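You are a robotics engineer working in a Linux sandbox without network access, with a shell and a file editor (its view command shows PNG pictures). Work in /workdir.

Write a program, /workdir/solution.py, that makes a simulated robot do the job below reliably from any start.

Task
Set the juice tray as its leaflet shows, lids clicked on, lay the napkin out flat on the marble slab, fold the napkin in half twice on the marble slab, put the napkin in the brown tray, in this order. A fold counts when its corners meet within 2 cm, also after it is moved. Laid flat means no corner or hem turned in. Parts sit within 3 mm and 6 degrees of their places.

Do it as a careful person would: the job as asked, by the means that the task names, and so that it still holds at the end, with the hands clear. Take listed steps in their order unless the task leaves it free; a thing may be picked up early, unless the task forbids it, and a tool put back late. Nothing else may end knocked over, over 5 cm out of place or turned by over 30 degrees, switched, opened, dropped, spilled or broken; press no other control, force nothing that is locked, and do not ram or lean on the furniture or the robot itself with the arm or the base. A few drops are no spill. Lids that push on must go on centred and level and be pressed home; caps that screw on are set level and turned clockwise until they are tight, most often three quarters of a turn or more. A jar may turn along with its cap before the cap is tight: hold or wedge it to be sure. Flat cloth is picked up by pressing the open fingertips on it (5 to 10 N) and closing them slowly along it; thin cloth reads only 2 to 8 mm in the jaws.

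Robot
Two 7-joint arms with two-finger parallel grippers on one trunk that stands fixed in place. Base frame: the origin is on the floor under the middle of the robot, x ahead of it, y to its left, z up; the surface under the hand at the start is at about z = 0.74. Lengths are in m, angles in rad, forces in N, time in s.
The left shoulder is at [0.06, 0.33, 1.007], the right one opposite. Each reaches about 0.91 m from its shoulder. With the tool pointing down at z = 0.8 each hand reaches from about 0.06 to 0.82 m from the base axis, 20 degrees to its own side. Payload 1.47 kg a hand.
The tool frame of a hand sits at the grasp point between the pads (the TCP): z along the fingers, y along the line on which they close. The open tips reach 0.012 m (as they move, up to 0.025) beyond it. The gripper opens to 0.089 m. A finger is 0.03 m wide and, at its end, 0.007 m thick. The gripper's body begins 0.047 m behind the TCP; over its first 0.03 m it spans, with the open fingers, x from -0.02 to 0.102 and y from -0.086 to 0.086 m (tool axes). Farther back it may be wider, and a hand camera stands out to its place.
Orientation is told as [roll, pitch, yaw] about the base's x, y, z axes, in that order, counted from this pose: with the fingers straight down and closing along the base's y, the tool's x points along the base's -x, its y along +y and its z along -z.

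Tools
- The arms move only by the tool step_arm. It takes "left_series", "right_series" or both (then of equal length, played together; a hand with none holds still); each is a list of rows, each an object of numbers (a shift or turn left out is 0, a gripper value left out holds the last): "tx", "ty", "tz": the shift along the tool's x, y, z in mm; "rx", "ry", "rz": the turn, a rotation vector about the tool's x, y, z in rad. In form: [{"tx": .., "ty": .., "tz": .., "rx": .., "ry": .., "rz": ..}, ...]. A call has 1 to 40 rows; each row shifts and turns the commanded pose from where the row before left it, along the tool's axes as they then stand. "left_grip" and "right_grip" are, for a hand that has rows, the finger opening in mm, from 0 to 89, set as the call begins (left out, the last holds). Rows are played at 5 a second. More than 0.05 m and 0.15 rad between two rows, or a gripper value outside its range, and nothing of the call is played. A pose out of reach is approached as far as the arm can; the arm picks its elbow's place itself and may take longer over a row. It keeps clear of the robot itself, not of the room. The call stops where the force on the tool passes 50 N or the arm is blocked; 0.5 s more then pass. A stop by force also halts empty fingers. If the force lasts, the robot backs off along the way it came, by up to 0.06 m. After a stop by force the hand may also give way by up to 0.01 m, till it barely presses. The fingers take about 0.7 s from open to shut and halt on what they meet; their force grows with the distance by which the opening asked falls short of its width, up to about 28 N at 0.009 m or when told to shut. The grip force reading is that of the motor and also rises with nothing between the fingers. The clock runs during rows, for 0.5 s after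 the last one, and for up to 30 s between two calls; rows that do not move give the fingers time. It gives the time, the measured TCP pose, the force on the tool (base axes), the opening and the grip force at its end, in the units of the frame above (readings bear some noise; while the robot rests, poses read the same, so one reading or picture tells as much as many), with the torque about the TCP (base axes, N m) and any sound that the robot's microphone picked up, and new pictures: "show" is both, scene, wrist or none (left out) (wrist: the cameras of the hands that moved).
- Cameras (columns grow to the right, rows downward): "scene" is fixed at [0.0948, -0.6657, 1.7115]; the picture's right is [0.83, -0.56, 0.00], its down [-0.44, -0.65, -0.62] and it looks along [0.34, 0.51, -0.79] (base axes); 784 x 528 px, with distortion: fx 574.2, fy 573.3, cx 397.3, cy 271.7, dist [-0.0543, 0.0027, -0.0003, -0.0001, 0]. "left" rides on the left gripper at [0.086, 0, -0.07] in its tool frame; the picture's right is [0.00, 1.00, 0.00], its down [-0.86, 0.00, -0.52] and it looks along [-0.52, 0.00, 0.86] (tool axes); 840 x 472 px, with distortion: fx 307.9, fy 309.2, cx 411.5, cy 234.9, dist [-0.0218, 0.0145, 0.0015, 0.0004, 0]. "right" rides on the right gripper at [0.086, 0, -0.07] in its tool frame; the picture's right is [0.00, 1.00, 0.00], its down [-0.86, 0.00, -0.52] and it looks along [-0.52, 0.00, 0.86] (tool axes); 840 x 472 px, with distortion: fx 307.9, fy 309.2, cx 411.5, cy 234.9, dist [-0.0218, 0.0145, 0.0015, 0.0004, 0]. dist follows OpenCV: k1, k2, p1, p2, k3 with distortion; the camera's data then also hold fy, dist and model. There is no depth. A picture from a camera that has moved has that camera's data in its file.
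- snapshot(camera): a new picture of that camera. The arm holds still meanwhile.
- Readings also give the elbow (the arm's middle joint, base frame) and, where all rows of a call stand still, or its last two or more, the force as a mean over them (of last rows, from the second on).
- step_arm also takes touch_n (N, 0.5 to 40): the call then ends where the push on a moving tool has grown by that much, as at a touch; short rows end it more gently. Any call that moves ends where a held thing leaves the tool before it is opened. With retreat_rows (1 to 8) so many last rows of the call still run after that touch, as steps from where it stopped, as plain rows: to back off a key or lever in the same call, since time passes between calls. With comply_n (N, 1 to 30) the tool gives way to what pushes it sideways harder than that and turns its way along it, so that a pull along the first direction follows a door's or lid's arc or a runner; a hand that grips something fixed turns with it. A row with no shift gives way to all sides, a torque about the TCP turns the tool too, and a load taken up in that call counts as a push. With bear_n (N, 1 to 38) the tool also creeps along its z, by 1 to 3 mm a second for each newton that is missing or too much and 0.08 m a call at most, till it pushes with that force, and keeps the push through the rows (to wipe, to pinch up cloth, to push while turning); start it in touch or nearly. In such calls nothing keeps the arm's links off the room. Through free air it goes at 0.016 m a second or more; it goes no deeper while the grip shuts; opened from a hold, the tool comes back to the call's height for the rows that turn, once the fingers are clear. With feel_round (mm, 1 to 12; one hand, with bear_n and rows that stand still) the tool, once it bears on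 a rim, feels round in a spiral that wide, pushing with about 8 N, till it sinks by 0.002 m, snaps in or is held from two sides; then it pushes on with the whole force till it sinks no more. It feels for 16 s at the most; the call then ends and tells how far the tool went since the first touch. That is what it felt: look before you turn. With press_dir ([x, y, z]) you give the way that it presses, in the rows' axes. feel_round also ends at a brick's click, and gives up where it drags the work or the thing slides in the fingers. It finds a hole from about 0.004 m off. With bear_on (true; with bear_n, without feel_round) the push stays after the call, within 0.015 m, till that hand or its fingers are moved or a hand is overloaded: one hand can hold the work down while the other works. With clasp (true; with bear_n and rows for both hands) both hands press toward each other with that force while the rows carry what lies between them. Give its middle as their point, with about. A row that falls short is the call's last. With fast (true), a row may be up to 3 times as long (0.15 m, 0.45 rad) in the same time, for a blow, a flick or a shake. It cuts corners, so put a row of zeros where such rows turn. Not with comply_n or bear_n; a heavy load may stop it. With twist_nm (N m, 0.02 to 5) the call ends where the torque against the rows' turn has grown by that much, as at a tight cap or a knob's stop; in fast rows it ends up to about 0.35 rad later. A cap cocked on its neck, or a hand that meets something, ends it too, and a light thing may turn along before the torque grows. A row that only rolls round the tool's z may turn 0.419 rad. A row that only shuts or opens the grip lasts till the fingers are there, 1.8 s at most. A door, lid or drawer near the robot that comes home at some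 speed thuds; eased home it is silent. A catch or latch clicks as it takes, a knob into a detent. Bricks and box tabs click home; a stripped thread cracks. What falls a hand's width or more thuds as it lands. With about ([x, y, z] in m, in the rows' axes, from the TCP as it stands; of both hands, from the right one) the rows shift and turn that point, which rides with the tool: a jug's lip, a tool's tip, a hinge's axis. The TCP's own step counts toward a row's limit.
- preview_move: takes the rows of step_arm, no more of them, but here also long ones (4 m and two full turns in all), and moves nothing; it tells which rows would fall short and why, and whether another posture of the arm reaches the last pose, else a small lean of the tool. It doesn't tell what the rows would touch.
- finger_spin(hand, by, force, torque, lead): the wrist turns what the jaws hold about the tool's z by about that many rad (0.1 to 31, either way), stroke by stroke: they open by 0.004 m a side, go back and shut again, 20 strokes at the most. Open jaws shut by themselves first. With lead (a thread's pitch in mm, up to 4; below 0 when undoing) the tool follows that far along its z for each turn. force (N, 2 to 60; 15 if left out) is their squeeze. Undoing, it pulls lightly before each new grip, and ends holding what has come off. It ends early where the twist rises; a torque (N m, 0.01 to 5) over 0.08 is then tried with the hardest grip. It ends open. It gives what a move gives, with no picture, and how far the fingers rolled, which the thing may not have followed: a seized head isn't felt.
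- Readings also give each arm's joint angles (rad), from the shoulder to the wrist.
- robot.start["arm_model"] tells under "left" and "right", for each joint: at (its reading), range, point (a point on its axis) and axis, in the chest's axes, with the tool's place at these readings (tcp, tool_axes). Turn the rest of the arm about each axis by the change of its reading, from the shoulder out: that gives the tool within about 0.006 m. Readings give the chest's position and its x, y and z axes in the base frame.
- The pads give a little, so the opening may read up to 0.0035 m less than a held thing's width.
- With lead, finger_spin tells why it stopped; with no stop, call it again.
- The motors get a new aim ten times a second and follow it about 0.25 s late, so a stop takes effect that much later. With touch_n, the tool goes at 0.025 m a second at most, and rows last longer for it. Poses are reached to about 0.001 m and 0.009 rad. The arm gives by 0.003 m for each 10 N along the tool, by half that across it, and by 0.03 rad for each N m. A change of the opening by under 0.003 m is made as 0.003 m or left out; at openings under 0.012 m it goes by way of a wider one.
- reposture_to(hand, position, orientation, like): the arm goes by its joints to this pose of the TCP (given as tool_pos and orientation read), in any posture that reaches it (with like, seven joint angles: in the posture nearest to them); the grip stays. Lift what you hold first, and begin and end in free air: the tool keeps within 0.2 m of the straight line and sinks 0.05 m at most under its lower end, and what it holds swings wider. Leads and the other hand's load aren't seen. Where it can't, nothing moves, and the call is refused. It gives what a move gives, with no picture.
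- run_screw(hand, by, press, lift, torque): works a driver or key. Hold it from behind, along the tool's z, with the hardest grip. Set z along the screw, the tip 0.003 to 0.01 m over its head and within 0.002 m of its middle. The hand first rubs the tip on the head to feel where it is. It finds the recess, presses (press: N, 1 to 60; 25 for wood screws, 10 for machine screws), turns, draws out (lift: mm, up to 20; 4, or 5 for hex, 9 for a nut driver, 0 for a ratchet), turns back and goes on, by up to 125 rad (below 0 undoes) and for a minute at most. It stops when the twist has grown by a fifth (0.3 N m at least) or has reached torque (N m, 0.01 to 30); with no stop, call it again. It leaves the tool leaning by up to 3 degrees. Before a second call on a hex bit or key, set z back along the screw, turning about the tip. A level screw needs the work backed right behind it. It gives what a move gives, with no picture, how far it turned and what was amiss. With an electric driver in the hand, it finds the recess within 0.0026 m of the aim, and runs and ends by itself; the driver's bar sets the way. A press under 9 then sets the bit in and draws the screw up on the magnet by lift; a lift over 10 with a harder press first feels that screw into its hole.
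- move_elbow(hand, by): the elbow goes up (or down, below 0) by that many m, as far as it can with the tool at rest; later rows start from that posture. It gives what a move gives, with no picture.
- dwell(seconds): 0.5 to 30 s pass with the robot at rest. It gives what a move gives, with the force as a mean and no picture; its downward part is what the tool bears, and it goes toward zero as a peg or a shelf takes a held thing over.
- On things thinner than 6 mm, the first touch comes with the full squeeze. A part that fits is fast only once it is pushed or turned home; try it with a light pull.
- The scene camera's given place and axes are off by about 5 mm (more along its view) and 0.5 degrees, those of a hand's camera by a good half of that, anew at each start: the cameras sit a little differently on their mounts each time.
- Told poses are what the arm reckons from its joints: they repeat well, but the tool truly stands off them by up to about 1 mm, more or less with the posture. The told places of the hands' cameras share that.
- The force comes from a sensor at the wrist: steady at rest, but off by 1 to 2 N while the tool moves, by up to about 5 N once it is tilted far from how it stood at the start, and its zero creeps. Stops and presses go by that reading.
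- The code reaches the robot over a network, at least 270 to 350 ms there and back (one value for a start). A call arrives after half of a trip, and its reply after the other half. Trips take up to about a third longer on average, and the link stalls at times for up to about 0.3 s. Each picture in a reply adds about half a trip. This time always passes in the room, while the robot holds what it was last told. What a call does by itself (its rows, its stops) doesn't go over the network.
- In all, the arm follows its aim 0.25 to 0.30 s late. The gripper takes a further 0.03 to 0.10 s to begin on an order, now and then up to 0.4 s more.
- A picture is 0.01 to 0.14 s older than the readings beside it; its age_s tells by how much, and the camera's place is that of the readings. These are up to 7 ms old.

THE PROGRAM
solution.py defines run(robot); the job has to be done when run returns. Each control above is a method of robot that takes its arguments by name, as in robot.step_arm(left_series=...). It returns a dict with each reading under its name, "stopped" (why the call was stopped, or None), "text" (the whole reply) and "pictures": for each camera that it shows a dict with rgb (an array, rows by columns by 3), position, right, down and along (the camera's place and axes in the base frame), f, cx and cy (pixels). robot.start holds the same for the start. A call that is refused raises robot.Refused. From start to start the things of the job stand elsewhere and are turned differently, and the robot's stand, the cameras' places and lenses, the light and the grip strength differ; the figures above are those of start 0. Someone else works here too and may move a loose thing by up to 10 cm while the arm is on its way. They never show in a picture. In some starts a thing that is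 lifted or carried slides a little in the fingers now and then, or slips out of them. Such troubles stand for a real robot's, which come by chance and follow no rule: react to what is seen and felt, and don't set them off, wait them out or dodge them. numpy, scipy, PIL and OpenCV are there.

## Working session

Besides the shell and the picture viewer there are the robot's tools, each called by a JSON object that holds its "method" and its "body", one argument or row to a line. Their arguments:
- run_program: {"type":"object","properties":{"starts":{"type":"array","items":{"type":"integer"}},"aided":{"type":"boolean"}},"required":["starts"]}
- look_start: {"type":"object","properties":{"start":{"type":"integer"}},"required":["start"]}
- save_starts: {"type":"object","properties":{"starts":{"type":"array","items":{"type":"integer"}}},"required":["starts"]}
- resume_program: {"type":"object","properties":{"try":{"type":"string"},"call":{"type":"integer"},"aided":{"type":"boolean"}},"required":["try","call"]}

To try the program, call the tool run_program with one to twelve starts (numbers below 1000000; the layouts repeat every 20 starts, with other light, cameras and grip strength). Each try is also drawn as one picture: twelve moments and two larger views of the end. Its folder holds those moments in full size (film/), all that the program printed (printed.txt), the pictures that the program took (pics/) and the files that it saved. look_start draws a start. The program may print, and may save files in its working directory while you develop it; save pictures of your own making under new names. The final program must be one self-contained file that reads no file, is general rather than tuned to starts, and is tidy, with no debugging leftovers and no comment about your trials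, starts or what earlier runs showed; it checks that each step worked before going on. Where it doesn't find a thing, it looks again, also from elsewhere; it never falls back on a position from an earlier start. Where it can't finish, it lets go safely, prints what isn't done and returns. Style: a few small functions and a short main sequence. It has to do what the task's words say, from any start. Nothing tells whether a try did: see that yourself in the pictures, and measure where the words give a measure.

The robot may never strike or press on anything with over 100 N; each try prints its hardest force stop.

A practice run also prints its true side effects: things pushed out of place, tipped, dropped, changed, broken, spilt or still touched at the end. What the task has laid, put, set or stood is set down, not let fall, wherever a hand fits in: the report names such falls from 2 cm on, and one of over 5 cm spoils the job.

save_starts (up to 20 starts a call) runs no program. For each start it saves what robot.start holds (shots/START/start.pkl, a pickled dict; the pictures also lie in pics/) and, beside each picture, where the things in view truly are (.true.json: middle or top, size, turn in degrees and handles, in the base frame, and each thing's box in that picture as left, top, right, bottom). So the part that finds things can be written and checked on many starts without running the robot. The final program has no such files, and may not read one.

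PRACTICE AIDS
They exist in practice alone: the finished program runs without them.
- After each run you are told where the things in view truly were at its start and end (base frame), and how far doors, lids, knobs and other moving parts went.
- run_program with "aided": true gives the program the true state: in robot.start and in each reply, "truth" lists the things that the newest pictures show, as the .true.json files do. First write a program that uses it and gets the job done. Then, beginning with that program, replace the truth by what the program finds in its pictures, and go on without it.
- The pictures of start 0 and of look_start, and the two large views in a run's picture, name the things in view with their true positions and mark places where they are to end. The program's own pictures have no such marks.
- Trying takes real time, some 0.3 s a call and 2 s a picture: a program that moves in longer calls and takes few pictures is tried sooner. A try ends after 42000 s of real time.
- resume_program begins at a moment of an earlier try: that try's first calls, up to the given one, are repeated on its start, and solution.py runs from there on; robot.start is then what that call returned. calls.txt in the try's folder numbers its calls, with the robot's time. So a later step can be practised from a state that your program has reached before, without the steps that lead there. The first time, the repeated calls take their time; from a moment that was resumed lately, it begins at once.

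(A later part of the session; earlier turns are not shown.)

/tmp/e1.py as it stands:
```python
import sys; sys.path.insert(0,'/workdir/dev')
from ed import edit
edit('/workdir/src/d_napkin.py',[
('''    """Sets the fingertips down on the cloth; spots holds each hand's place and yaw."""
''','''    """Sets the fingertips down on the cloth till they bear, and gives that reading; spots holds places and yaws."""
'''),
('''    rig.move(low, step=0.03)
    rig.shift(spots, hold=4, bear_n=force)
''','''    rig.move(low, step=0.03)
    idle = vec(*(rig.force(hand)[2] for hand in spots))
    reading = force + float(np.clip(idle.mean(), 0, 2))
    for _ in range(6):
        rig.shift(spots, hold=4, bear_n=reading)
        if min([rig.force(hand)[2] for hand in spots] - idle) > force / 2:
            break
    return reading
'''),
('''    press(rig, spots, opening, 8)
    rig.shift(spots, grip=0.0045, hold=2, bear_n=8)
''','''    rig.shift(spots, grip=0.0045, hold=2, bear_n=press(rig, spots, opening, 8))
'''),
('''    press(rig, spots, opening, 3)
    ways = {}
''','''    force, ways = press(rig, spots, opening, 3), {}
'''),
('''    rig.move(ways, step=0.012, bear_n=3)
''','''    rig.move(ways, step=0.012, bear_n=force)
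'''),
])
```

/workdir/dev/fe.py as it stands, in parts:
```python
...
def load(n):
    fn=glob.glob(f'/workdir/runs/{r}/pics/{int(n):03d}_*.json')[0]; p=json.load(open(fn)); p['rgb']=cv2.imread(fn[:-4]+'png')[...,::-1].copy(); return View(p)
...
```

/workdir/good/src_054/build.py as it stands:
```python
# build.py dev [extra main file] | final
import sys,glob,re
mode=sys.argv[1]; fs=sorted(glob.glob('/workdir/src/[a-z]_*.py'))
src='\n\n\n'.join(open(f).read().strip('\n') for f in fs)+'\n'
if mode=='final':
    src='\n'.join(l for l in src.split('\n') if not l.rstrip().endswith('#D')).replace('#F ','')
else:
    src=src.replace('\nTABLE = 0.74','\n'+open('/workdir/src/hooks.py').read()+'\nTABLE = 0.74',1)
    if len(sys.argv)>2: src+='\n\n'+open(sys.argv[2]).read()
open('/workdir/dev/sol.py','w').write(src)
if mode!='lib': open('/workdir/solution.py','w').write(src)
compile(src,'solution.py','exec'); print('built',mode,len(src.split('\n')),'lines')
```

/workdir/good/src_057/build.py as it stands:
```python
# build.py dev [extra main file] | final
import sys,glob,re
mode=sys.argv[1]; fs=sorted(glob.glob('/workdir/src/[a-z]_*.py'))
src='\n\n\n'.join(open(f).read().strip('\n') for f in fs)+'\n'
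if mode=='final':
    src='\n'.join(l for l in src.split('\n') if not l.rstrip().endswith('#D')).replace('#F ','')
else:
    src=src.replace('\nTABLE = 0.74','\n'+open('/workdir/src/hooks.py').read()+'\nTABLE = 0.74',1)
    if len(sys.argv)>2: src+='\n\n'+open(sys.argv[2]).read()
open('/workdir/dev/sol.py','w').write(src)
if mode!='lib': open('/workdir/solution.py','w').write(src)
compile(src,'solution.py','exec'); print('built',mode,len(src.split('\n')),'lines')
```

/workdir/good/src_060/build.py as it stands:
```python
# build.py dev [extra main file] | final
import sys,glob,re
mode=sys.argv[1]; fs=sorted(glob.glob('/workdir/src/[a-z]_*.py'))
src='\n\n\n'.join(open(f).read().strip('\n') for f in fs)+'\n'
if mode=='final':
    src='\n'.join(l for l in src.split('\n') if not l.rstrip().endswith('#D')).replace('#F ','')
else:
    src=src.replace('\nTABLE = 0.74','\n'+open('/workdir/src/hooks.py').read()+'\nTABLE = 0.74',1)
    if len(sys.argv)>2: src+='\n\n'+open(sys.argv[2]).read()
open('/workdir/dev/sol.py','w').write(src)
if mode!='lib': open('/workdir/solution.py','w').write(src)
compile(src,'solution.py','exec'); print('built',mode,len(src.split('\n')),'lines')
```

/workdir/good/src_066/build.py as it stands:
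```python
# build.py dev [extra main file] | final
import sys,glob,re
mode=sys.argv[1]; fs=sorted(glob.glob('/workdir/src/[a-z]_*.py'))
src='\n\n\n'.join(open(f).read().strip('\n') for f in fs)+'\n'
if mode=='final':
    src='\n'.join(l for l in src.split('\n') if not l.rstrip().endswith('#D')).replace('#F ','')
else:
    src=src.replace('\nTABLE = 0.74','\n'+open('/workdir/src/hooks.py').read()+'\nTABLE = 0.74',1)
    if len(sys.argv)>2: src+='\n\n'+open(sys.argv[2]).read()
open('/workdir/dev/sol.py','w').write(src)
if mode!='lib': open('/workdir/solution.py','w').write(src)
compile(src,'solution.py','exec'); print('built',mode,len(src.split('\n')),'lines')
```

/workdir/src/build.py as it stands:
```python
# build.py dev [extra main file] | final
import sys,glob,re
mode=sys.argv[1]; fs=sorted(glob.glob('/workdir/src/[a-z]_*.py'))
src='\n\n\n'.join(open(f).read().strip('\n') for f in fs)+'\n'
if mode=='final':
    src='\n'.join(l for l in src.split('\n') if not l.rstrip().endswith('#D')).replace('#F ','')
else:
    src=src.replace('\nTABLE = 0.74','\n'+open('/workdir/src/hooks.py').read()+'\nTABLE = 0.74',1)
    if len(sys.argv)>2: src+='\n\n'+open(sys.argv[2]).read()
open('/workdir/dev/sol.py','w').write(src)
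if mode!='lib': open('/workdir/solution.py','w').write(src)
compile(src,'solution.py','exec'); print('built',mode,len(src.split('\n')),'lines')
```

```bash
cd /workdir && cat src/c_tray.py
```

```text
# ---------------------------------------------------------------- finding the tray's parts

@dataclass(eq=False)
class Kind:
    """A round thing: its edges, where its colour is read, its size and how it is held."""
    edges: np.ndarray
    skin: np.ndarray
    radius: float
    height: float
    foot: float = TABLE           # the level on which it stands at first
    grip: float = 0.0             # fingertips above its base
    opening: float = 0.0
    sink: float = 0.0             # from clear above its place down into it


TRAY_FLOOR = 0.746
RING_SPACING = 0.0655
SHAKER = Kind(np.r_[circle(10, 53.5, 16), arc(14.7, 42, 8), arc(14.7, 49.5, 8), arc(15, 0, 10), flanks((15, 5), (15, 38), 4)],
              np.r_[arc(14.5, 15, 4), arc(14.5, 30, 4)], 0.015, 0.054, grip=0.026, opening=0.055, sink=0.036)
CUP = Kind(np.r_[circle(27, 85, 20), circle(23.7, 85, 20), arc(22.5, 0.5, 10), flanks((23, 10), (26.5, 75), 5)],
           np.r_[arc(25, 40, 8), circle(25.3, 85, 8), circle(22, 70, 8)], 0.027, 0.085, grip=0.055, opening=0.08, sink=0.036)
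LID = Kind(np.r_[circle(28.8, 13.5, 24), arc(29, 6, 8), circle(10.8, 28, 14), arc(11, 14, 6), circle(4.75, 26, 10)],
           np.r_[circle(20, 14, 12), arc(11, 21, 4)], 0.029, 0.028, grip=0.0155, opening=0.045, sink=0.022)
STRAW = Kind(np.r_[circle(2.8, 145, 14), circle(4, 145, 6), flanks((4, 50), (4, 135), 6)],
             arc(4, 90, 4), 0.004, 0.145, foot=0.748, grip=0.117, opening=0.032, sink=0.125)
BEAKER = Kind(np.r_[circle(27, 55, 16), circle(24, 55, 16), flanks((24, 5), (27, 50), 3)], arc(25, 30, 6), 0.027, 0.055)
PUSHER = Kind(np.r_[circle(10.5, 82, 12), circle(20, 50, 14), flanks((13, 55), (13, 78), 3)], circle(7, 82, 6), 0.02, 0.082)
WIDE_RING = Kind(np.r_[circle(29, 13, 20), circle(24.5, 11, 20)], circle(27, 13, 8), 0.029, 0.014, foot=TRAY_FLOOR)
SMALL_RING = Kind(np.r_[circle(20, 12, 16), circle(16, 8, 16)], circle(18, 13, 8), 0.02, 0.014, foot=TRAY_FLOOR)

ORANGE, GREEN, WHITE = vec(0.58, -1.1), vec(-0.45, -0.85), vec(0.17, -0.27)    # log of red and of blue over green
LOOSE = {"shaker": (SHAKER, WHITE), "orange cup": (CUP, ORANGE), "green cup": (CUP, GREEN),
         "orange lid": (LID, ORANGE), "green lid": (LID, GREEN), "first straw": (STRAW, None),
         "second straw": (STRAW, None), "beaker": (BEAKER, None), "pusher": (PUSHER, None)}
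THINGS = {**LOOSE, "near ring": (WIDE_RING, None), "middle ring": (SMALL_RING, None), "far ring": (WIDE_RING, None)}

# The leaflet: each part, what it goes into or onto, and the level of its base there.
LEAFLET = (("shaker", "middle ring", TRAY_FLOOR), ("orange cup", "near ring", TRAY_FLOOR),
           ("green cup", "far ring", TRAY_FLOOR), ("orange lid", "orange cup", 0.825),
           ("green lid", "green cup", 0.825), ("first straw", "orange lid", 0.75), ("second straw", "green lid", 0.75))


def off_tint(colours, tint):
    red, green, blue = np.moveaxis(np.log(colours), -1, 0)
    return np.hypot(red - green - tint[0], 0.5 * (blue - green - tint[1]))


def off_colour(views, name, base, axis=UP):
    """How far the colour of what is seen at base lies from that of the named thing."""
    kind, tint = THINGS[name]
    samples = [view.colours(view.posed(kind.skin, base[None], axis)[:, :, 0]) for view in views]
    samples = np.concatenate([colours[seen] for colours, seen in samples])
    return 0.0 if tint is None or not len(samples) else off_tint(np.median(samples, 0), tint)


@dataclass
class Fallen:
    """A part that no longer stands: how it looks and how it is stood up."""
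    edges: list                   # as seen from sides between its top and its base
    on: np.ndarray                # where its colour is read
    beside: np.ndarray            # where the ground's is
    grip: float                   # where it is held, from its base
    swing: float                  # how far the hand may pitch to stand it on the table
    rocks_back: float             # the tilt from which it stands up by itself
    rest: float = np.pi / 2       # the tilt at which it lies still


GREY = vec(0.02, -0.14)
LID_SIDE = np.r_[arc(29, 6, 10), arc(29, 13.5, 10), arc(23.5, 0, 10), arc(10.8, 28, 6), flanks((10.8, 15), (10.8, 28), 3),
                 flanks((29, 6), (29, 13.5), 2)]
LID_BELOW = np.r_[circle(29, 6, 24), circle(23.5, 0, 16), circle(20.5, 0, 14), circle(4.75, 6, 8), arc(29, 13.5, 8)]
FALLEN = {
    SHAKER: Fallen([np.r_[arc(10, 53.5, 4), arc(14.7, 49.5, 4), arc(15, 42, 8), arc(15, 0, 8), flanks((15, 2), (15, 42), 8)]],
                   flanks((9, 2), (9, 42), 6), flanks((19, 2), (19, 42), 6), 0.036, 1.3, 0.32),
    CUP: Fallen([np.r_[CUP.edges[:40:2], arc(27, 85, 6), arc(22.5, 0, 12), flanks((22.7, 3), (27, 82), 12)]],
                flanks((17, 3), (21, 82), 6), flanks((28, 3), (32, 82), 6), 0.055, 1.4, 0.3),
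    LID: Fallen([LID.edges, LID_SIDE, LID_BELOW], circle(24, 10, 12), circle(34, 10, 12), 0.01, 1.3, 1.4, np.pi),
    STRAW: Fallen([np.r_[arc(4, 0, 3), arc(4, 145, 3), flanks((4, 0), (4, 145), 14)]],
                  flanks((1, 0), (1, 145), 10), flanks((8, 0), (8, 145), 10), 0.1, 1.62, 0.0)}


def tinge(view, name, points):
    """How far the colours at a table of points lie from that of the named part when it has fallen."""
    kind, tint = LOOSE[name]
    off = off_tint(view.colours(points)[0], tint if kind in (CUP, LID) else GREY)
    return np.where(view.shows(view.pixels(points), 0.8), np.minimum(off, 0.45), 0.3)


def likeness(views, name, middles, axes):
    """How well the views bear out each pose of a part, by its edges and by its colour against the ground."""
    kind, total = LOOSE[name][0], 0
    looks, bases = FALLEN[kind], middles - axes * kind.height / 2
    for view in views:
        side = (len(looks.edges) * (1 + (unit(middles - view.origin) * axes).sum(-1)) / 2).astype(int)
        edges = np.choose(side, [view.match(shape, bases, axes)[0] for shape in looks.edges], mode="clip")
        own, ground = (tinge(view, name, view.posed(spots, bases, axes)[:, :, 0]) for spots in (looks.on, looks.beside))
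        total += edges + ground.reshape(len(bases), 2, -1).mean(-1).min(-1) - 1.5 * own.mean(-1)
    return total / len(views)


def any_pose(views, name, area, others):
    """The best score, middle and axis of a part lying any way round: random poses at spots of its colour, refined."""
    def taken(points):
        return sum((apart(points, base) < radius + 0.003) & (points[..., 2] < top + lowest - TABLE - 0.008)
                   for base, radius, top in others)

    kind, chance = LOOSE[name][0], np.random.default_rng(0)
    lowest, span = TABLE + min(kind.radius, kind.height / 2), 0.1 if kind is LID else 0.03
    spots = np.array([lattice(*area, 0.003, lowest + span * part ** 2) for part in np.linspace(0, 1, 12)])
    off = np.array([sum(tinge(view, name, level) for view in views) for level in spots])
    off -= 0.5 * ndimage.uniform_filter(off, 3 + int(1000 * kind.radius), axes=(1, 2))
    middles = spots.reshape(-1, 1, 3)[(off + 9 * taken(spots)).ravel().argsort()[:3000]].repeat(8, 1)
    axes = unit(chance.normal(size=middles.shape) * (1, 1, 1 if kind is LID else 0.15))
    axes[:, 0] = UP
    for spread in 0.012 * 0.87 ** np.arange(22):
        scores = likeness(views, name, middles.reshape(-1, 3), axes.reshape(-1, 3)).reshape(len(middles), -1) - taken(middles)
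        kept = np.argsort(-scores.max(1))[:min(4 + 2 * len(middles) // 3, 600)]
        middles, axes = (each[kept, scores.argmax(1)[kept], None] for each in (middles, axes))
        sizes = np.linspace(0, spread, 5000 // len(kept))[:, None]
        shift, turn, along, flip = np.split(sizes * chance.normal(size=(len(kept), len(sizes), 8)), (3, 6, 7), -1)
        middles = np.clip(middles + shift + axes * along * kind.height / 0.05, at(area[0], lowest - 0.001), at(area[1], 1))
        axes = unit(axes + turn / max(kind.height / 2, kind.radius)) * np.where(flip > spread / 2, -1, 1)
    return scores.max(), middles[0, 0], axes[0, 0]


class Scene:
    """Where the tray's parts and their neighbours stand, as the right hand's camera has seen them."""

    def __init__(self, rig, slab):
        self.rig, self.slab, self.surveys = rig, slab, 0
        self.places, self.tilted, self.set, self.misses = {}, {}, [], []
        self.area = slab + (-0.2, -0.78), slab + (0.3, -0.08)
        self.free = slab + (-0.22, -0.65), slab + (0.25, 0.2)       # where a fallen part can be gripped

    def overview(self):
        """Views along the table, from other sides each time."""
        swing = (0, 0.6, -0.6)[self.surveys % 3]
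        self.surveys += 1
        self.rig.rise("right", 1.0)
        self.rig.reposture("right", at(self.slab + (0, -0.2), 1.05), 4.4)
        tag('survey')  #D
        return [self.rig.look("right", reaching("right", at(self.slab + (0, y), 1.03), yaw + swing))
                for y, yaw in ((-0.18, 4.71), (-0.45, 4.71), (-0.64, 1.57), (-0.38, 1.57))]

    def choose(self, name, views, peaks):
        """Takes the best of the peaks that has the thing's colour and is not another thing."""
        others = [self.places[other] for other in LOOSE if other != name and other in self.places]
        free = [(score - 0.25 * off_colour(views, name, base), base) for score, base in peaks
                if all(apart(base, other) > 0.02 for other in others)]
        score, base = max(free, key=lambda peak: peak[0], default=(0, None))
        log('   choose', name, round(score, 2), mm(base), err(name, base), np.round(sorted([f[0] for f in free])[-3:-1], 2))  #D
        if score > 0.22:
            self.places[name] = at(base, TRAY_FLOOR) if self.is_on_tray(base) else base

    def is_on_tray(self, place):
        if "middle ring" not in self.places:
            return False
        middle, along = self.tray()
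        return abs((place[:2] - middle) @ along) < 0.1 and -0.21 < (place[:2] - middle) @ (-along[1], along[0]) < 0.1

    def tray(self):
        """The middle of the tray's napkin compartment, and the direction of its row of rings."""
        along = unit((self.places["far ring"] - self.places["near ring"])[:2])
        return self.places["middle ring"][:2] + 0.1575 * vec(-along[1], along[0]), along

    def survey(self):
        """Finds the rings and all that has not been set yet."""
        views = self.overview()
        rings = scan(views, WIDE_RING.edges, lattice(*self.area, 0.002, TRAY_FLOOR))
        pairs = [(first + second, near, far) for first, near in rings for second, far in rings
                 if abs(apart(near, far) - 2 * RING_SPACING) < 0.008 and far[0] - near[0] > 0.1]
        score, near, far = max(pairs, key=lambda pair: pair[0], default=(0, None, None))
        log('   rings', round(score, 2), near, far)  #D
        if score > 0.8:
            self.places.update({"near ring": near, "middle ring": (near + far) / 2, "far ring": far})
        wanted = [name for name in LOOSE if name not in self.set]
        self.places = {name: place for name, place in self.places.items() if name not in wanted}
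        peaks = {kind: scan(views, kind.edges, lattice(*self.area, 0.002, kind.foot))
                 for kind in {LOOSE[name][0] for name in wanted}}
        for name in wanted:
            self.choose(name, views, peaks[LOOSE[name][0]])

    def search(self, name, centre):
        """Looks from three sides for a thing that has been moved or has fallen near a place."""
        centre, kind = centre[:2], LOOSE[name][0]
        area = centre - 0.18, centre + 0.18
        self.places.pop(name, None)
        self.rig.rise("right", 1.0)
        tag('search' + name)  #D
        yaws = bearing("right", centre) + vec(1.1, np.pi, 5.2)
        views = [self.rig.look("right", reaching("right", at(centre - 0.02 * towards(yaw), 0.98), yaw)) for yaw in yaws]
        score, middle, axis = any_pose(views, name, np.clip(area, *self.free), self.obstacles(name))
        log('NOTE any', round(score, 2), mm(middle), 'tilt', round(np.degrees(np.arccos(axis[2]))), truth(name, middle))  #D
        if score > 0.5 and name not in self.set and (axis[2] < 0.98 or kind is LID):
            self.places[name] = middle - axis * kind.height / 2
            if axis[2] < 0.98:
                self.tilted[name] = axis
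        else:
            self.choose(name, views, [peak for foot in {kind.foot, TABLE}
                                      for peak in scan(views, kind.edges, lattice(*area, 0.002, foot))])

    def sight(self, name, view, base, reach):
        """The place of a thing that the view shows upright within reach of base, or None."""
        found, score = refine([view], THINGS[name][0].edges, base, reach)
        log('   sight', name, round(score, 2), round(off_colour([view], name, found), 2), mm(found - base, 1), err(name, found))  #D
        return found if score - 0.45 * off_colour([view], name, found) ** 2 > 0.33 else None

    def measure(self, name, base, yaw):
        """Looks at a thing from straight above; gives its place, or None if it is not there."""
        self.rig.rise("right", 0.94)
        tag('over' + name)  #D
        tip = base[:2] + 0.055 * towards(yaw)
        tip += max(0.235 - apart(tip, SHOULDER["right"]), 0) * unit(tip - SHOULDER["right"])
        return self.sight(name, self.rig.look("right", reaching("right", at(tip, 0.92), yaw)), base, 0.012)

    def locate(self, name, choose_yaw):
        """A thing's exact place and the yaw from which it was seen; searches anew where it is missing."""
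        for attempt in range(6):
            if name in self.tilted:
                return self.places[name], None
            if name in self.places:
                yaw = choose_yaw(self.places[name])
                found = self.measure(name, self.places[name], yaw)
                if found is not None:
                    self.places[name] = found
                    return found, yaw
            if attempt == 0 and name in self.places and name in LOOSE:
                self.search(name, self.places[name])
            elif attempt in (2, 4) and name in LOOSE:
                self.search(name, any_pose(self.overview(), name, self.free, self.obstacles(name))[1])
            else:
                self.survey()
        raise Trouble(f"the {name} was not found")

    def obstacles(self, but):
        return [(self.places[name], kind.radius, self.places[name][2] + kind.height)
                for name, (kind, _) in LOOSE.items() if name != but and name in self.places]

    def room(self, name, tip, axes, opening):
        """The hand's distance from other things and from the leaflet, as boxes stacked over its fingertips."""
        half, lean, gaps = opening / 2, np.linalg.norm(axes[:2, 2]), [0.035]
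        for back, front, wide, rise in ((-0.017, 0.017, half + 0.012, 0), (-0.02, 0.02, half + 0.042, 0.03),
                                        (-0.02, 0.102, 0.086, 0.07), (-0.042, 0.11, 0.086, 0.1)):
            for base, radius, top in self.obstacles(name):
                x, y, z = (at(base, top + 0.006) - tip) @ axes
                if radius * lean - z > rise:
                    gaps.append(np.hypot(max(back - x, x - front, 0), max(abs(y) - wide, 0)) - radius)
            farthest = tip[0] + max(back * axes[0, 0], front * axes[0, 0]) + wide * abs(axes[0, 1]) - rise * axes[0, 2]
            gaps.append(self.slab[0] + 0.245 + 0.7 * (tip[2] + rise - TABLE) - farthest)
        return min(gaps)

    def best_yaw(self, name, base):
        """The yaw that leaves the most room to hold the named part at base."""
        kind, (position, axes) = LOOSE[name][0], self.rig.aim["right"]
        now, out = wrist_turn("right", position, yaw_and_lean(axes)[0]), bearing("right", base)
        turns = [np.pi] if apart(base[:2], SHOULDER["right"]) < 0.232 else np.arange(0.6, 5.75, 0.13)
        rooms = [self.room(name, base + kind.grip * UP, frame(out + turn), kind.opening) - 0.001 * abs(turn - now)
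                 for turn in turns]
        return out + turns[np.argmax(rooms)]


# ---------------------------------------------------------------- setting the tray

PADS = 0.012                      # the middle of the pads' grip beyond the TCP
BOSS = 0.0216                     # the width of a lid's boss
LYING_TURN, STANDING_TURN = 5.4, 4.3    # wrist turns that let the hand lean down to a part, and pitch up with it
NUDGES = [at(size * towards(2 * np.pi * i / count), 0)
          for size, count in ((0, 1), (0.0025, 5), (0.005, 9)) for i in range(count)]


def keep_hold(rig, hand, least):
    if rig.width(hand) < least:
        raise Slipped


class Hold:
    """How a part sits between the right hand's fingers.

    A seating is four numbers: the tool's x and y where the part's axis passes the pads,
    the length of the axis from there to the part's base, and its pitch about the closing line.
    """

    def __init__(self, rig, name, base, axis=UP):
        position, axes = rig.pose("right")
        (x, _, z), pitch = (base - position) @ axes, np.arctan2(axis @ axes[:, 0], -axis @ axes[:, 2])
        self.rig, self.name, self.kind = rig, name, LOOSE[name][0]
        self.seating = vec(x + (z - PADS) * np.tan(pitch), 0, (z - PADS) / np.cos(pitch), pitch)
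        biases = combinations((8, 0.0004), (3, 0.0003), (8, 0.0005), (3, 0.015))
        tag('got' + name)  #D
        self.bias = biases[self.fits(self.seating + biases).argmax()]

    @staticmethod
    def in_tool(seating):
        """The part's base and axis in the tool's frame."""
        x, y, length, pitch = seating.T
        axis = np.stack([np.sin(pitch), 0 * pitch, -np.cos(pitch)], -1)
        return np.stack([x, y, PADS + 0 * x], -1) - (length * axis.T).T, axis

    def fits(self, seatings):
        """How well a new picture bears out each of the seatings."""
        view, (position, axes), (bases, axis) = self.rig.look("right"), self.rig.pose("right"), self.in_tool(seatings)
        return view.match(self.kind.edges, position + bases @ axes.T, axis @ axes.T)[0]

    def check(self):
        """Sees whether the part has slid along the fingers or pivoted between them."""
        keep_hold(self.rig, "right", 0.004)
        changes = combinations((1, 0.0004), (1, 0.0003), (33, 0.0007), (22, 0.015))
        tag('held' + self.name)  #D
        fits = self.fits(self.seating + self.bias + changes)
        best = (fits - (changes != 0) @ (0, 0, 0.08, 0.1)).argmax()
        self.seating += changes[best] * (0, 0, 1, 1)
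        log('   held', self.name, 'slide', mm(changes[best, 2], 1), 'pivot', round(changes[best, 3], 2), 'fit', np.round([fits[best], fits[(changes[:, 2:] == 0).all(1)].max(), fits.max()], 2), 'bias', mm(self.bias, 1), in_truth(self))  #D

    def pose(self, goal, yaw):
        """The hand's pose that stands the part upright at goal."""
        axes = frame(yaw) @ turned((0, self.seating[3], 0))
        return goal - axes @ self.in_tool(self.seating)[0], axes


def fallen_grips(scene, name, base, axis, lean):
    """The ways to grip a fallen part, as merit, base, axis, fingertips, tool axes and the width in the jaws."""
    kind, tilt = LOOSE[name][0], np.arccos(axis[2])
    for base, axis in [(base, axis), (base + kind.height * axis, -axis)][:1 + (kind is STRAW)]:
        for yaw in heading(axis) + np.arange(24) * np.pi / 12:
            top_ahead, turn, axes = -axis[:2] @ towards(yaw), wrist_turn("right", base, yaw), frame(yaw, lean * towards(yaw))
            grips = [(base + FALLEN[kind].grip * axis + min(0.012, kind.radius - 0.001) * axes[:, 2], axes, 2 * kind.radius,
                      (0.015 + lean) * top_ahead + 0.02 * axis[2] - 0.1 * lean * abs(turn - LYING_TURN))]
            if kind is LID and tilt < 0.8:
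                grips.append((base + kind.grip * axis, frame(yaw, -tilt * unit(axis[:2])), BOSS, 0.03 - 0.01 * top_ahead))
            for tip, axes, width, merit in grips:
                merit -= 0.04 * sum(np.linalg.norm(turn_between(missed, axes)) < 0.4 for missed in scene.misses)
                merit -= abs(axis @ axes[:, 1]) > 0.12 or not 0.25 < turn < 6.05
                yield merit + scene.room(name, tip, axes, width + 0.022), base, axis, tip, axes, width


def grip_fallen(scene, name, base, axis, lean):
    """Grips a tilted lid by its boss and all else across its axis; gives its middle and axis in the tool's frame."""
    rig, kind = scene.rig, LOOSE[name][0]
    _, base, axis, tip, axes, width = max(fallen_grips(scene, name, base, axis, lean), key=lambda grip: grip[0])
    position, axes = reaching("right", tip, *yaw_and_lean(axes))
    over = position - 0.04 * axes[:, 2]
    rig.go("right", (at(over, 0.95), axes), grip=width + 0.022)
    rig.move({"right": [(over, axes), (position, axes)]}, touch_n=5, step=0.005)
    if rig.pose("right")[0][2] < position[2] + width / 2 + 0.003:
        rig.shift(["right"], grip=0, hold=2)
    log('NOTE fallen grip', mm(rig.pose("right")[0] - position), 'w', mm(rig.width("right")), 'lean', round(lean, 1))  #D
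    if abs(rig.width("right") - width) > 0.005:
        scene.misses.append(axes)
        raise Slipped
    position, axes = rig.pose("right")
    return (base + axis * kind.height / 2 - position) @ axes, axis @ axes


def put_on_marble(scene, kind, middle, axis, turn, swing):
    """Sets a held part down on the free marble with the hand pitched by swing; gives its base and axis there."""
    rig, spot = scene.rig, scene.slab - (0, 0.02)
    spot -= max(apart(spot, SHOULDER["right"]) - 0.68, 0) * unit(spot - SHOULDER["right"])
    rig.rise("right", 1.0, step=0.025)
    for pitch in np.linspace(0, swing, 2 + int(abs(swing) / 0.4)):
        axes = frame(bearing("right", spot) + turn) @ turned((0, pitch, 0))
        rig.go("right", (at(spot, 1.0), axes), step=0.025)
        log('    elbow', mm(rig.state['right_elbow']), np.round(rig.state['right_joint angles'], 1))  #D
        rig.robot.move_elbow(hand="right", by=0.3)
    upright = abs(axes @ axis)[2]
    low = at(spot, TABLE + 0.012 + upright * kind.height / 2 + np.sqrt(1.001 - upright ** 2) * kind.radius) - axes @ middle
    rig.move({"right": [(low, axes)]}, touch_n=8)
    keep_hold(rig, "right", 0.004)
    rig.shift(["right"], -0.03 * UP, touch_n=3, step=0.002)
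    position, axes = rig.pose("right")
    log('NOTE put', 'swing', round(swing, 2), mm(position - low), rig.force("right"), mm(rig.state['right_elbow']), np.round(rig.state['right_joint angles'], 1))  #D
    rig.shift(["right"], grip=rig.width("right") + 0.024, hold=4)
    rig.rise("right", 1.0, step=0.025)
    return position + axes @ (middle - axis * kind.height / 2), axes @ axis


def stand_up(scene, name):
    """Stands a fallen part up on the marble; where one grip won't do that, it lays it there for a second one."""
    rig, kind, base, axis = scene.rig, LOOSE[name][0], scene.places.pop(name), scene.tilted.pop(name)
    fallen = FALLEN[kind]
    try:
        for lean in (0, 0.5 * (kind is not STRAW)):
            middle, axis = grip_fallen(scene, name, base, axis, lean)
            pitch = np.arctan2(axis[0], -axis[2])
            if -0.35 < pitch < fallen.swing + fallen.rocks_back:
                base, axis = put_on_marble(scene, kind, middle, axis, STANDING_TURN, min(pitch, fallen.swing))
                break
            swing = np.clip(pitch - np.sign(pitch) * fallen.rest, -0.35, fallen.swing)
            turn = STANDING_TURN if swing > 0.5 else LYING_TURN - np.pi * (pitch < 0 and kind is not LID)
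            base, axis = put_on_marble(scene, kind, middle, axis, turn, swing)
        scene.places[name] = at(base, TABLE)
        rig.reposture("right", at(scene.slab - (0, 0.2), 1.0), np.pi)
    except Slipped:
        log('NOTE lost')  #D
        rig.shift(["right"], grip=rig.width("right") + 0.02, hold=1)
        scene.search(name, rig.pose("right")[0])


def pick(scene, name):
    """Grips a part where it stands; gives the hold, the place of its base and the tool's yaw."""
    rig, kind = scene.rig, LOOSE[name][0]
    for _ in range(7):
        base, yaw = scene.locate(name, lambda place: scene.best_yaw(name, place))
        if name in scene.tilted:
            stand_up(scene, name)
            continue
        position, axes = reaching("right", base + kind.grip * UP, yaw)
        position += 0.015 * abs(axes[2, 0]) * UP
        over = position + (kind.height - kind.grip + 0.012) * UP
        rig.go("right", (at(over, max(over[2], 0.94)), axes), grip=kind.opening)
        rig.move({"right": [(over, axes)]})
        tag('near' + name)  #D
        if scene.sight(name, rig.look("right"), base, 0.005) is None:
            scene.search(name, base)
            continue
        rig.move({"right": [(position, axes)]}, touch_n=6)
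        if rig.pose("right")[0][2] < position[2] + 0.007:
            rig.shift(["right"], grip=0, hold=2)
            log('   gripped', name, mm(rig.width("right"), 1), mm(rig.pose("right")[0] - position, 1), 'room', mm(scene.room(name, base + kind.grip * UP, frame(yaw), kind.opening)))  #D
            return Hold(rig, name, base), base, yaw
        rig.rise("right", 1.0)
        rig.reposture("right", rig.aim["right"][0], np.pi)
    raise Trouble(f"the {name} could not be gripped")


def carry(scene, hold, goal, yaw):
    """Carries a part, as low as is safe, till it hangs over its goal."""
    rig, kind, start, seat = scene.rig, hold.kind, scene.rig.pose("right"), hold.pose(goal, yaw)
    hang = seat[0][2] - goal[2]
    level = max(goal[2] + kind.sink, 0.81 if kind is STRAW else 0.782) + hang
    for place, radius, top in scene.obstacles(hold.name):
        gap = apart(np.linspace(start[0], goal, 30), place).min() - radius
        level = max(level, top + (0.02 + hang if gap < kind.radius + 0.012 else 0.005 if gap < 0.075 else
                                  -0.035 if gap < 0.14 else -1))
    for pose in ((at(start[0], level), start[1]), (at(seat[0], level), seat[1]), (seat[0] + kind.sink * UP, seat[1])):
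        keep_hold(rig, "right", 0.004)
        inject(rig, hold, pose)  #D
        rig.go("right", pose, step=0.025)


def lower(hold, goal, yaw):
    """Lowers a part till it rests, giving way where it lands on a slope; gives its height over goal."""
    rig, kind = hold.rig, hold.kind
    rig.rise("right", hold.pose(goal, yaw)[0][2] + kind.sink, step=0.025)
    hold.check()
    position, axes = hold.pose(goal, yaw)
    rig.move({"right": [(position + kind.sink * UP, axes)]}, step=0.025)
    for give_way in (True, False):
        rig.shift(["right"], (position[2] - 0.012 - rig.aim["right"][0][2]) * UP, touch_n=4, step=0.005)
        keep_hold(rig, "right", 0.004)
        height = rig.pose("right")[0][2] - position[2]
        log('   down', mm(rig.pose("right")[0] - position, 1), rig.force("right"))  #D
        if height < 0.004 or kind is LID or not give_way:
            return height
        rig.shift(["right"], hold=10, bear_n=8, comply_n=1.5)


def click_on(rig, height, snaps):
    """Feels a lid off the cup's rim, then presses ever harder till it is heard to snap; tells whether it did."""
    if height > 0.0035:
        rig.shift(["right"], hold=2, bear_n=8, feel_round=5)
    for force in (12, 24, 38):
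        if rig.snaps == snaps:
            rig.shift(["right"], hold=8, bear_n=force, comply_n=2)
    rig.shift(["right"], hold=6, bear_n=2)
    return rig.snaps > snaps


def fit_in(hold, goal, yaw):
    """Seats a part, tapping round its place till it clicks or sinks; tells whether it is home."""
    snaps = hold.rig.snaps
    for nudge in NUDGES:
        height = lower(hold, goal + nudge, yaw)
        if click_on(hold.rig, height, snaps) if hold.kind is LID else height < 0.004:
            return True
    return False


def set_part(scene, name, onto, level):
    """Puts one part in its place and checks that it sits there; one that will not go in is put back."""
    rig, kind, found = scene.rig, LOOSE[name][0], None
    for _ in range(5):
        if found is None:
            target, yaw = scene.locate(onto, lambda place: scene.best_yaw(name, at(place, level)))
        goal, home = at(target, level), False
        hold, base, first_yaw = pick(scene, name)
        try:
            carry(scene, hold, goal, yaw)
            home = fit_in(hold, goal, yaw)
            if not home:
                carry(scene, hold, base, first_yaw)
                lower(hold, base, first_yaw)
        except Slipped:
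            log('   SLIPPED', name, mm(rig.pose("right")[0]))  #D
            print(f"The {name} slipped out of the fingers.")
        let_go = rig.pose("right")[0]
        rig.shift(["right"], grip=max(rig.width("right"), 2 * kind.radius * (kind is not LID)) + 0.02, hold=1)
        found = scene.measure(name, goal, yaw) if apart(let_go, goal) < 0.03 else None
        log('   SET', name, home, None if found is None else mm((found - target)[:2], 1), truth(name, goal))  #D
        if found is None:
            scene.search(name, let_go)
            continue
        scene.places[name] = found
        if home and apart(found, goal) < 0.008:
            scene.set.append(name)
            return
    raise Trouble(f"the {name} does not sit in its place")


def set_tray(scene):
    for name, onto, level in LEAFLET:
        set_part(scene, name, onto, level)
    scene.rig.park("right")


def check_tray(scene):
    """Looks whether the shaker and the straws, which ride on the lids and cups, are still in their places."""
    scene.rig.park("left")
    for name in ("first straw", "shaker", "second straw"):
        if scene.measure(name, scene.places[name], 1.5 * np.pi) is None:
            raise Trouble(f"the {name} is no longer in its place")
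```

```bash
cd /workdir && sed -i "s#'/workdir/src/d_napkin.py'#'d_napkin.py'#" /tmp/e1.py && python /tmp/e1.py && for s in 116 120 121; do echo == $s; grep -n "NOTE\|SLIPPED\|FAULT\|Trouble\|stopped\|REFUSED" runs/068_start$s/log.txt | cut -c1-170 | tail -22; done; cat dev/x_w.py
```

```text
== 116
26:NOTE lost
27:NOTE any 0.85 [575,-208,761] tilt 91 true[576,-207,761] t90
28:NOTE fallen grip [1,2,6] w 36 lean 0
29:NOTE lost
30:NOTE any 0.85 [575,-209,760] tilt 90 true[576,-208,761] t90
31:NOTE fallen grip [1,2,7] w 36 lean 0
32:NOTE lost
33:NOTE any 0.87 [576,-211,760] tilt 90 true[576,-209,761] t90
34:NOTE fallen grip [1,3,7] w 35 lean 0
35:NOTE lost
36:NOTE any 0.85 [576,-212,760] tilt 89 true[576,-210,761] t90
37:NOTE fallen grip [0,2,7] w 36 lean 0
38:NOTE lost
39:NOTE any 0.83 [575,-213,761] tilt 91 true[576,-212,761] t90
40:NOTE fallen grip [3,2,6] w 36 lean 0
41:NOTE lost
42:NOTE any 0.85 [575,-214,760] tilt 91 true[576,-213,761] t90
43:NOTE fallen grip [0,2,7] w 36 lean 0
44:NOTE lost
45:NOTE any 0.85 [575,-215,760] tilt 90 true[576,-214,761] t90
53:    raise Trouble(f"the {name} could not be gripped")
54:<run_path>.Trouble: the shaker could not be gripped
== 120
88:NOTE any 0.55 [512,-499,751] tilt 96 true[512,-500,751] t95
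89:NOTE fallen grip [1,0,7] w 0 lean 0
90:NOTE lost
91:NOTE any 0.48 [512,-500,753] tilt 97 true[512,-500,751] t95
94:NOTE any 0.54 [511,-499,750] tilt 84 true[512,-500,751] t95
95:NOTE fallen grip [1,0,134] w 30 lean 0
96:NOTE lost
97:NOTE any 0.56 [515,-501,751] tilt 95 true[516,-501,751] t95
98:NOTE fallen grip [0,-1,44] w 30 lean 0
99:NOTE lost
100:NOTE any 0.54 [516,-501,751] tilt 96 true[516,-501,751] t95
101:NOTE fallen grip [1,-1,97] w 30 lean 0
102:NOTE lost
103:NOTE any 0.64 [528,-500,751] tilt 95 true[528,-500,751] t95
104:NOTE fallen grip [-1,0,43] w 30 lean 0
105:NOTE lost
106:NOTE any 0.57 [527,-498,752] tilt 94 true[528,-500,751] t95
107:NOTE fallen grip [1,0,97] w 30 lean 0
108:NOTE lost
109:NOTE any 0.64 [540,-497,750] tilt 85 true[540,-497,750] t95
117:    raise Trouble(f"the {name} could not be gripped")
118:<run_path>.Trouble: the first straw could not be gripped
== 121
108:NOTE lost
109:NOTE any 0.75 [482,-236,762] tilt 99 true[481,-236,761] t81
110:NOTE fallen grip [0,0,84] w 30 lean 0
111:NOTE lost
112:NOTE any 0.77 [482,-236,761] tilt 99 true[481,-236,761] t81
113:NOTE fallen grip [0,-1,85] w 30 lean 0
114:NOTE lost
115:NOTE any 0.81 [481,-236,762] tilt 82 true[481,-235,761] t81
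116:NOTE fallen grip [0,0,84] w 30 lean 0
117:NOTE lost
118:NOTE any 0.79 [481,-236,762] tilt 81 true[481,-235,761] t81
119:NOTE fallen grip [1,0,84] w 29 lean 0
120:NOTE lost
121:NOTE any 0.79 [481,-236,762] tilt 82 true[481,-235,761] t81
122:NOTE fallen grip [0,0,84] w 30 lean 0
123:NOTE lost
124:NOTE any 0.79 [481,-236,762] tilt 98 true[481,-235,761] t81
125:NOTE fallen grip [0,0,84] w 30 lean 0
126:NOTE lost
127:NOTE any 0.77 [481,-236,761] tilt 98 true[481,-235,761] t81
135:    raise Trouble(f"the {name} could not be gripped")
136:<run_path>.Trouble: the second straw could not be gripped
_run = run
def run(robot):
    k = variant(VTAG); r = np.random.default_rng(k + VSEED)
    plan = [('shaker', 'first straw'), ('orange cup', 'green lid'), ('green cup', 'second straw'), ('orange lid', 'shaker'),
            ('shaker', 'green lid'), ('orange cup', 'first straw'), ('green cup', 'orange lid'), ('green lid', 'second straw')][k % 8]
    if any(abs(t['centre'][0] - 0.586) + abs(t['centre'][1] - 0.253) < 0.003 for t in robot.start['truth'] if t['name'] == 'napkin'): plan = ()
    for name in plan:
        FAULTS[name] = [(1, 'drop', round(r.uniform(0.05, 0.9), 2)) if 'straw' in name else (1, 'fall', (round(r.uniform(0.05, 0.6), 2), round(r.uniform(0.35, 0.7), 2), r.choice([-1.6, 1.6])))]
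    _run(robot)
VTAG, VSEED = 'w68', 100
```

```bash
cd /workdir && python src/build.py lib && cat dev/fv.py | head -30; ls runs/068_start116 | grep search | tail -3;  ls runs/068_start120 | grep search | tail -3; ls runs/068_start121 | grep search | tail -3; ls dev/*.py | tr '\n' ' '
```

```text
built lib 1498 lines
# fv.py 'RUNDIR:n1+n2,...' cols scale half -> top views from a final build's pics (negative numbers count from the end)
from n1 import *
ims=[];ls=[];h=int(sys.argv[4]) if len(sys.argv)>4 else 175
for spec in sys.argv[1].split(','):
    r,g=spec.split(':'); fs=sorted(glob.glob(f'/workdir/runs/{r}/pics/*.json'))
    for n in g.split('+'):
        fn=fs[int(n)]; p=json.load(open(fn)); p['rgb']=cv2.imread(fn[:-4]+'png')[...,::-1].copy()
        v=View(p,np.zeros(6)); s=Sheet(v,v.origin[:2]); s=Sheet(v,s.middle)
        im=np.clip(s.top-8,0,255).astype(np.uint8)[...,::-1].copy()
        ims.append(im[360-h:360+h,360-h:360+h][::-1,::-1].copy()); ls.append(r.split('start')[1]+' '+fn.split('/')[-1][:5]+' '+mm(s.sides()))
mont(ims,'m1.png',int(sys.argv[2]),float(sys.argv[3]),labels=ls)
p041_r_searchshaker.pkl
p042_r_searchshaker.pkl
p043_r_searchshaker.pkl
p082_r_searchfirststraw.pkl
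p083_r_searchfirststraw.pkl
p084_r_searchfirststraw.pkl
p094_r_searchsecondstraw.pkl
p095_r_searchsecondstraw.pkl
p096_r_searchsecondstraw.pkl
dev/asm.py dev/calib.py dev/ck.py dev/cl.py dev/core.py dev/ct.py dev/d_napkin_v1.py dev/data.py dev/dbg.py dev/dn.py dev/ed.py dev/edge.py dev/f1.py dev/f2.py dev/fd.py dev/fe.py dev/fl.py dev/fo.py dev/fv.py dev/geo.py dev/hd.py dev/hs.py dev/hs2.py dev/hs3.py dev/hs4.py dev/ht.py dev/ih.py dev/ih2.py dev/ih3.py dev/ih4.py dev/ih5.py dev/ih6.py dev/k2.py dev/kin.py dev/layouts.py dev/lib.py dev/mkstate.py dev/mont.py dev/n1.py dev/n2.py dev/n3.py dev/n4.py dev/nv.py dev/o1.py dev/o2.py dev/off.py dev/orth.py dev/ortho.py dev/pics.py dev/pv.py dev/pz.py dev/s1.py dev/s2.py dev/s3.py dev/s4.py dev/s5.py dev/s6.py dev/s7.py dev/s8.py dev/sh.py dev/sh2.py dev/sm.py dev/sol.py dev/t1.py dev/tb.py dev/tb2.py dev/tcal.py dev/wr.py dev/x_cl.py dev/x_d.py dev/x_d2.py dev/x_f.py dev/x_g.py dev/x_off.py dev/x_p.py dev/x_r.py dev/x_t.py dev/x_w.py 
```

```bash
cd /workdir && cat > /tmp/v.py <<'EOF'
import pickle,cv2,numpy as np
fs=['068_start116/p041_r_searchshaker','068_start116/p042_r_searchshaker','068_start120/p082_r_searchfirststraw','068_start120/p083_r_searchfirststraw','068_start121/p094_r_searchsecondstraw','068_start121/p095_r_searchsecondstraw']
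ims=[cv2.imdecode(pickle.load(open(f'/workdir/runs/{f}.pkl','rb'))['rgb'],1)[:, 120:720] for f in fs]
cv2.imwrite('/workdir/dev/m2.png',np.vstack([np.hstack(ims[0::2]),np.hstack(ims[1::2])]))
EOF
python /tmp/v.py
```

```text
(no output)
```

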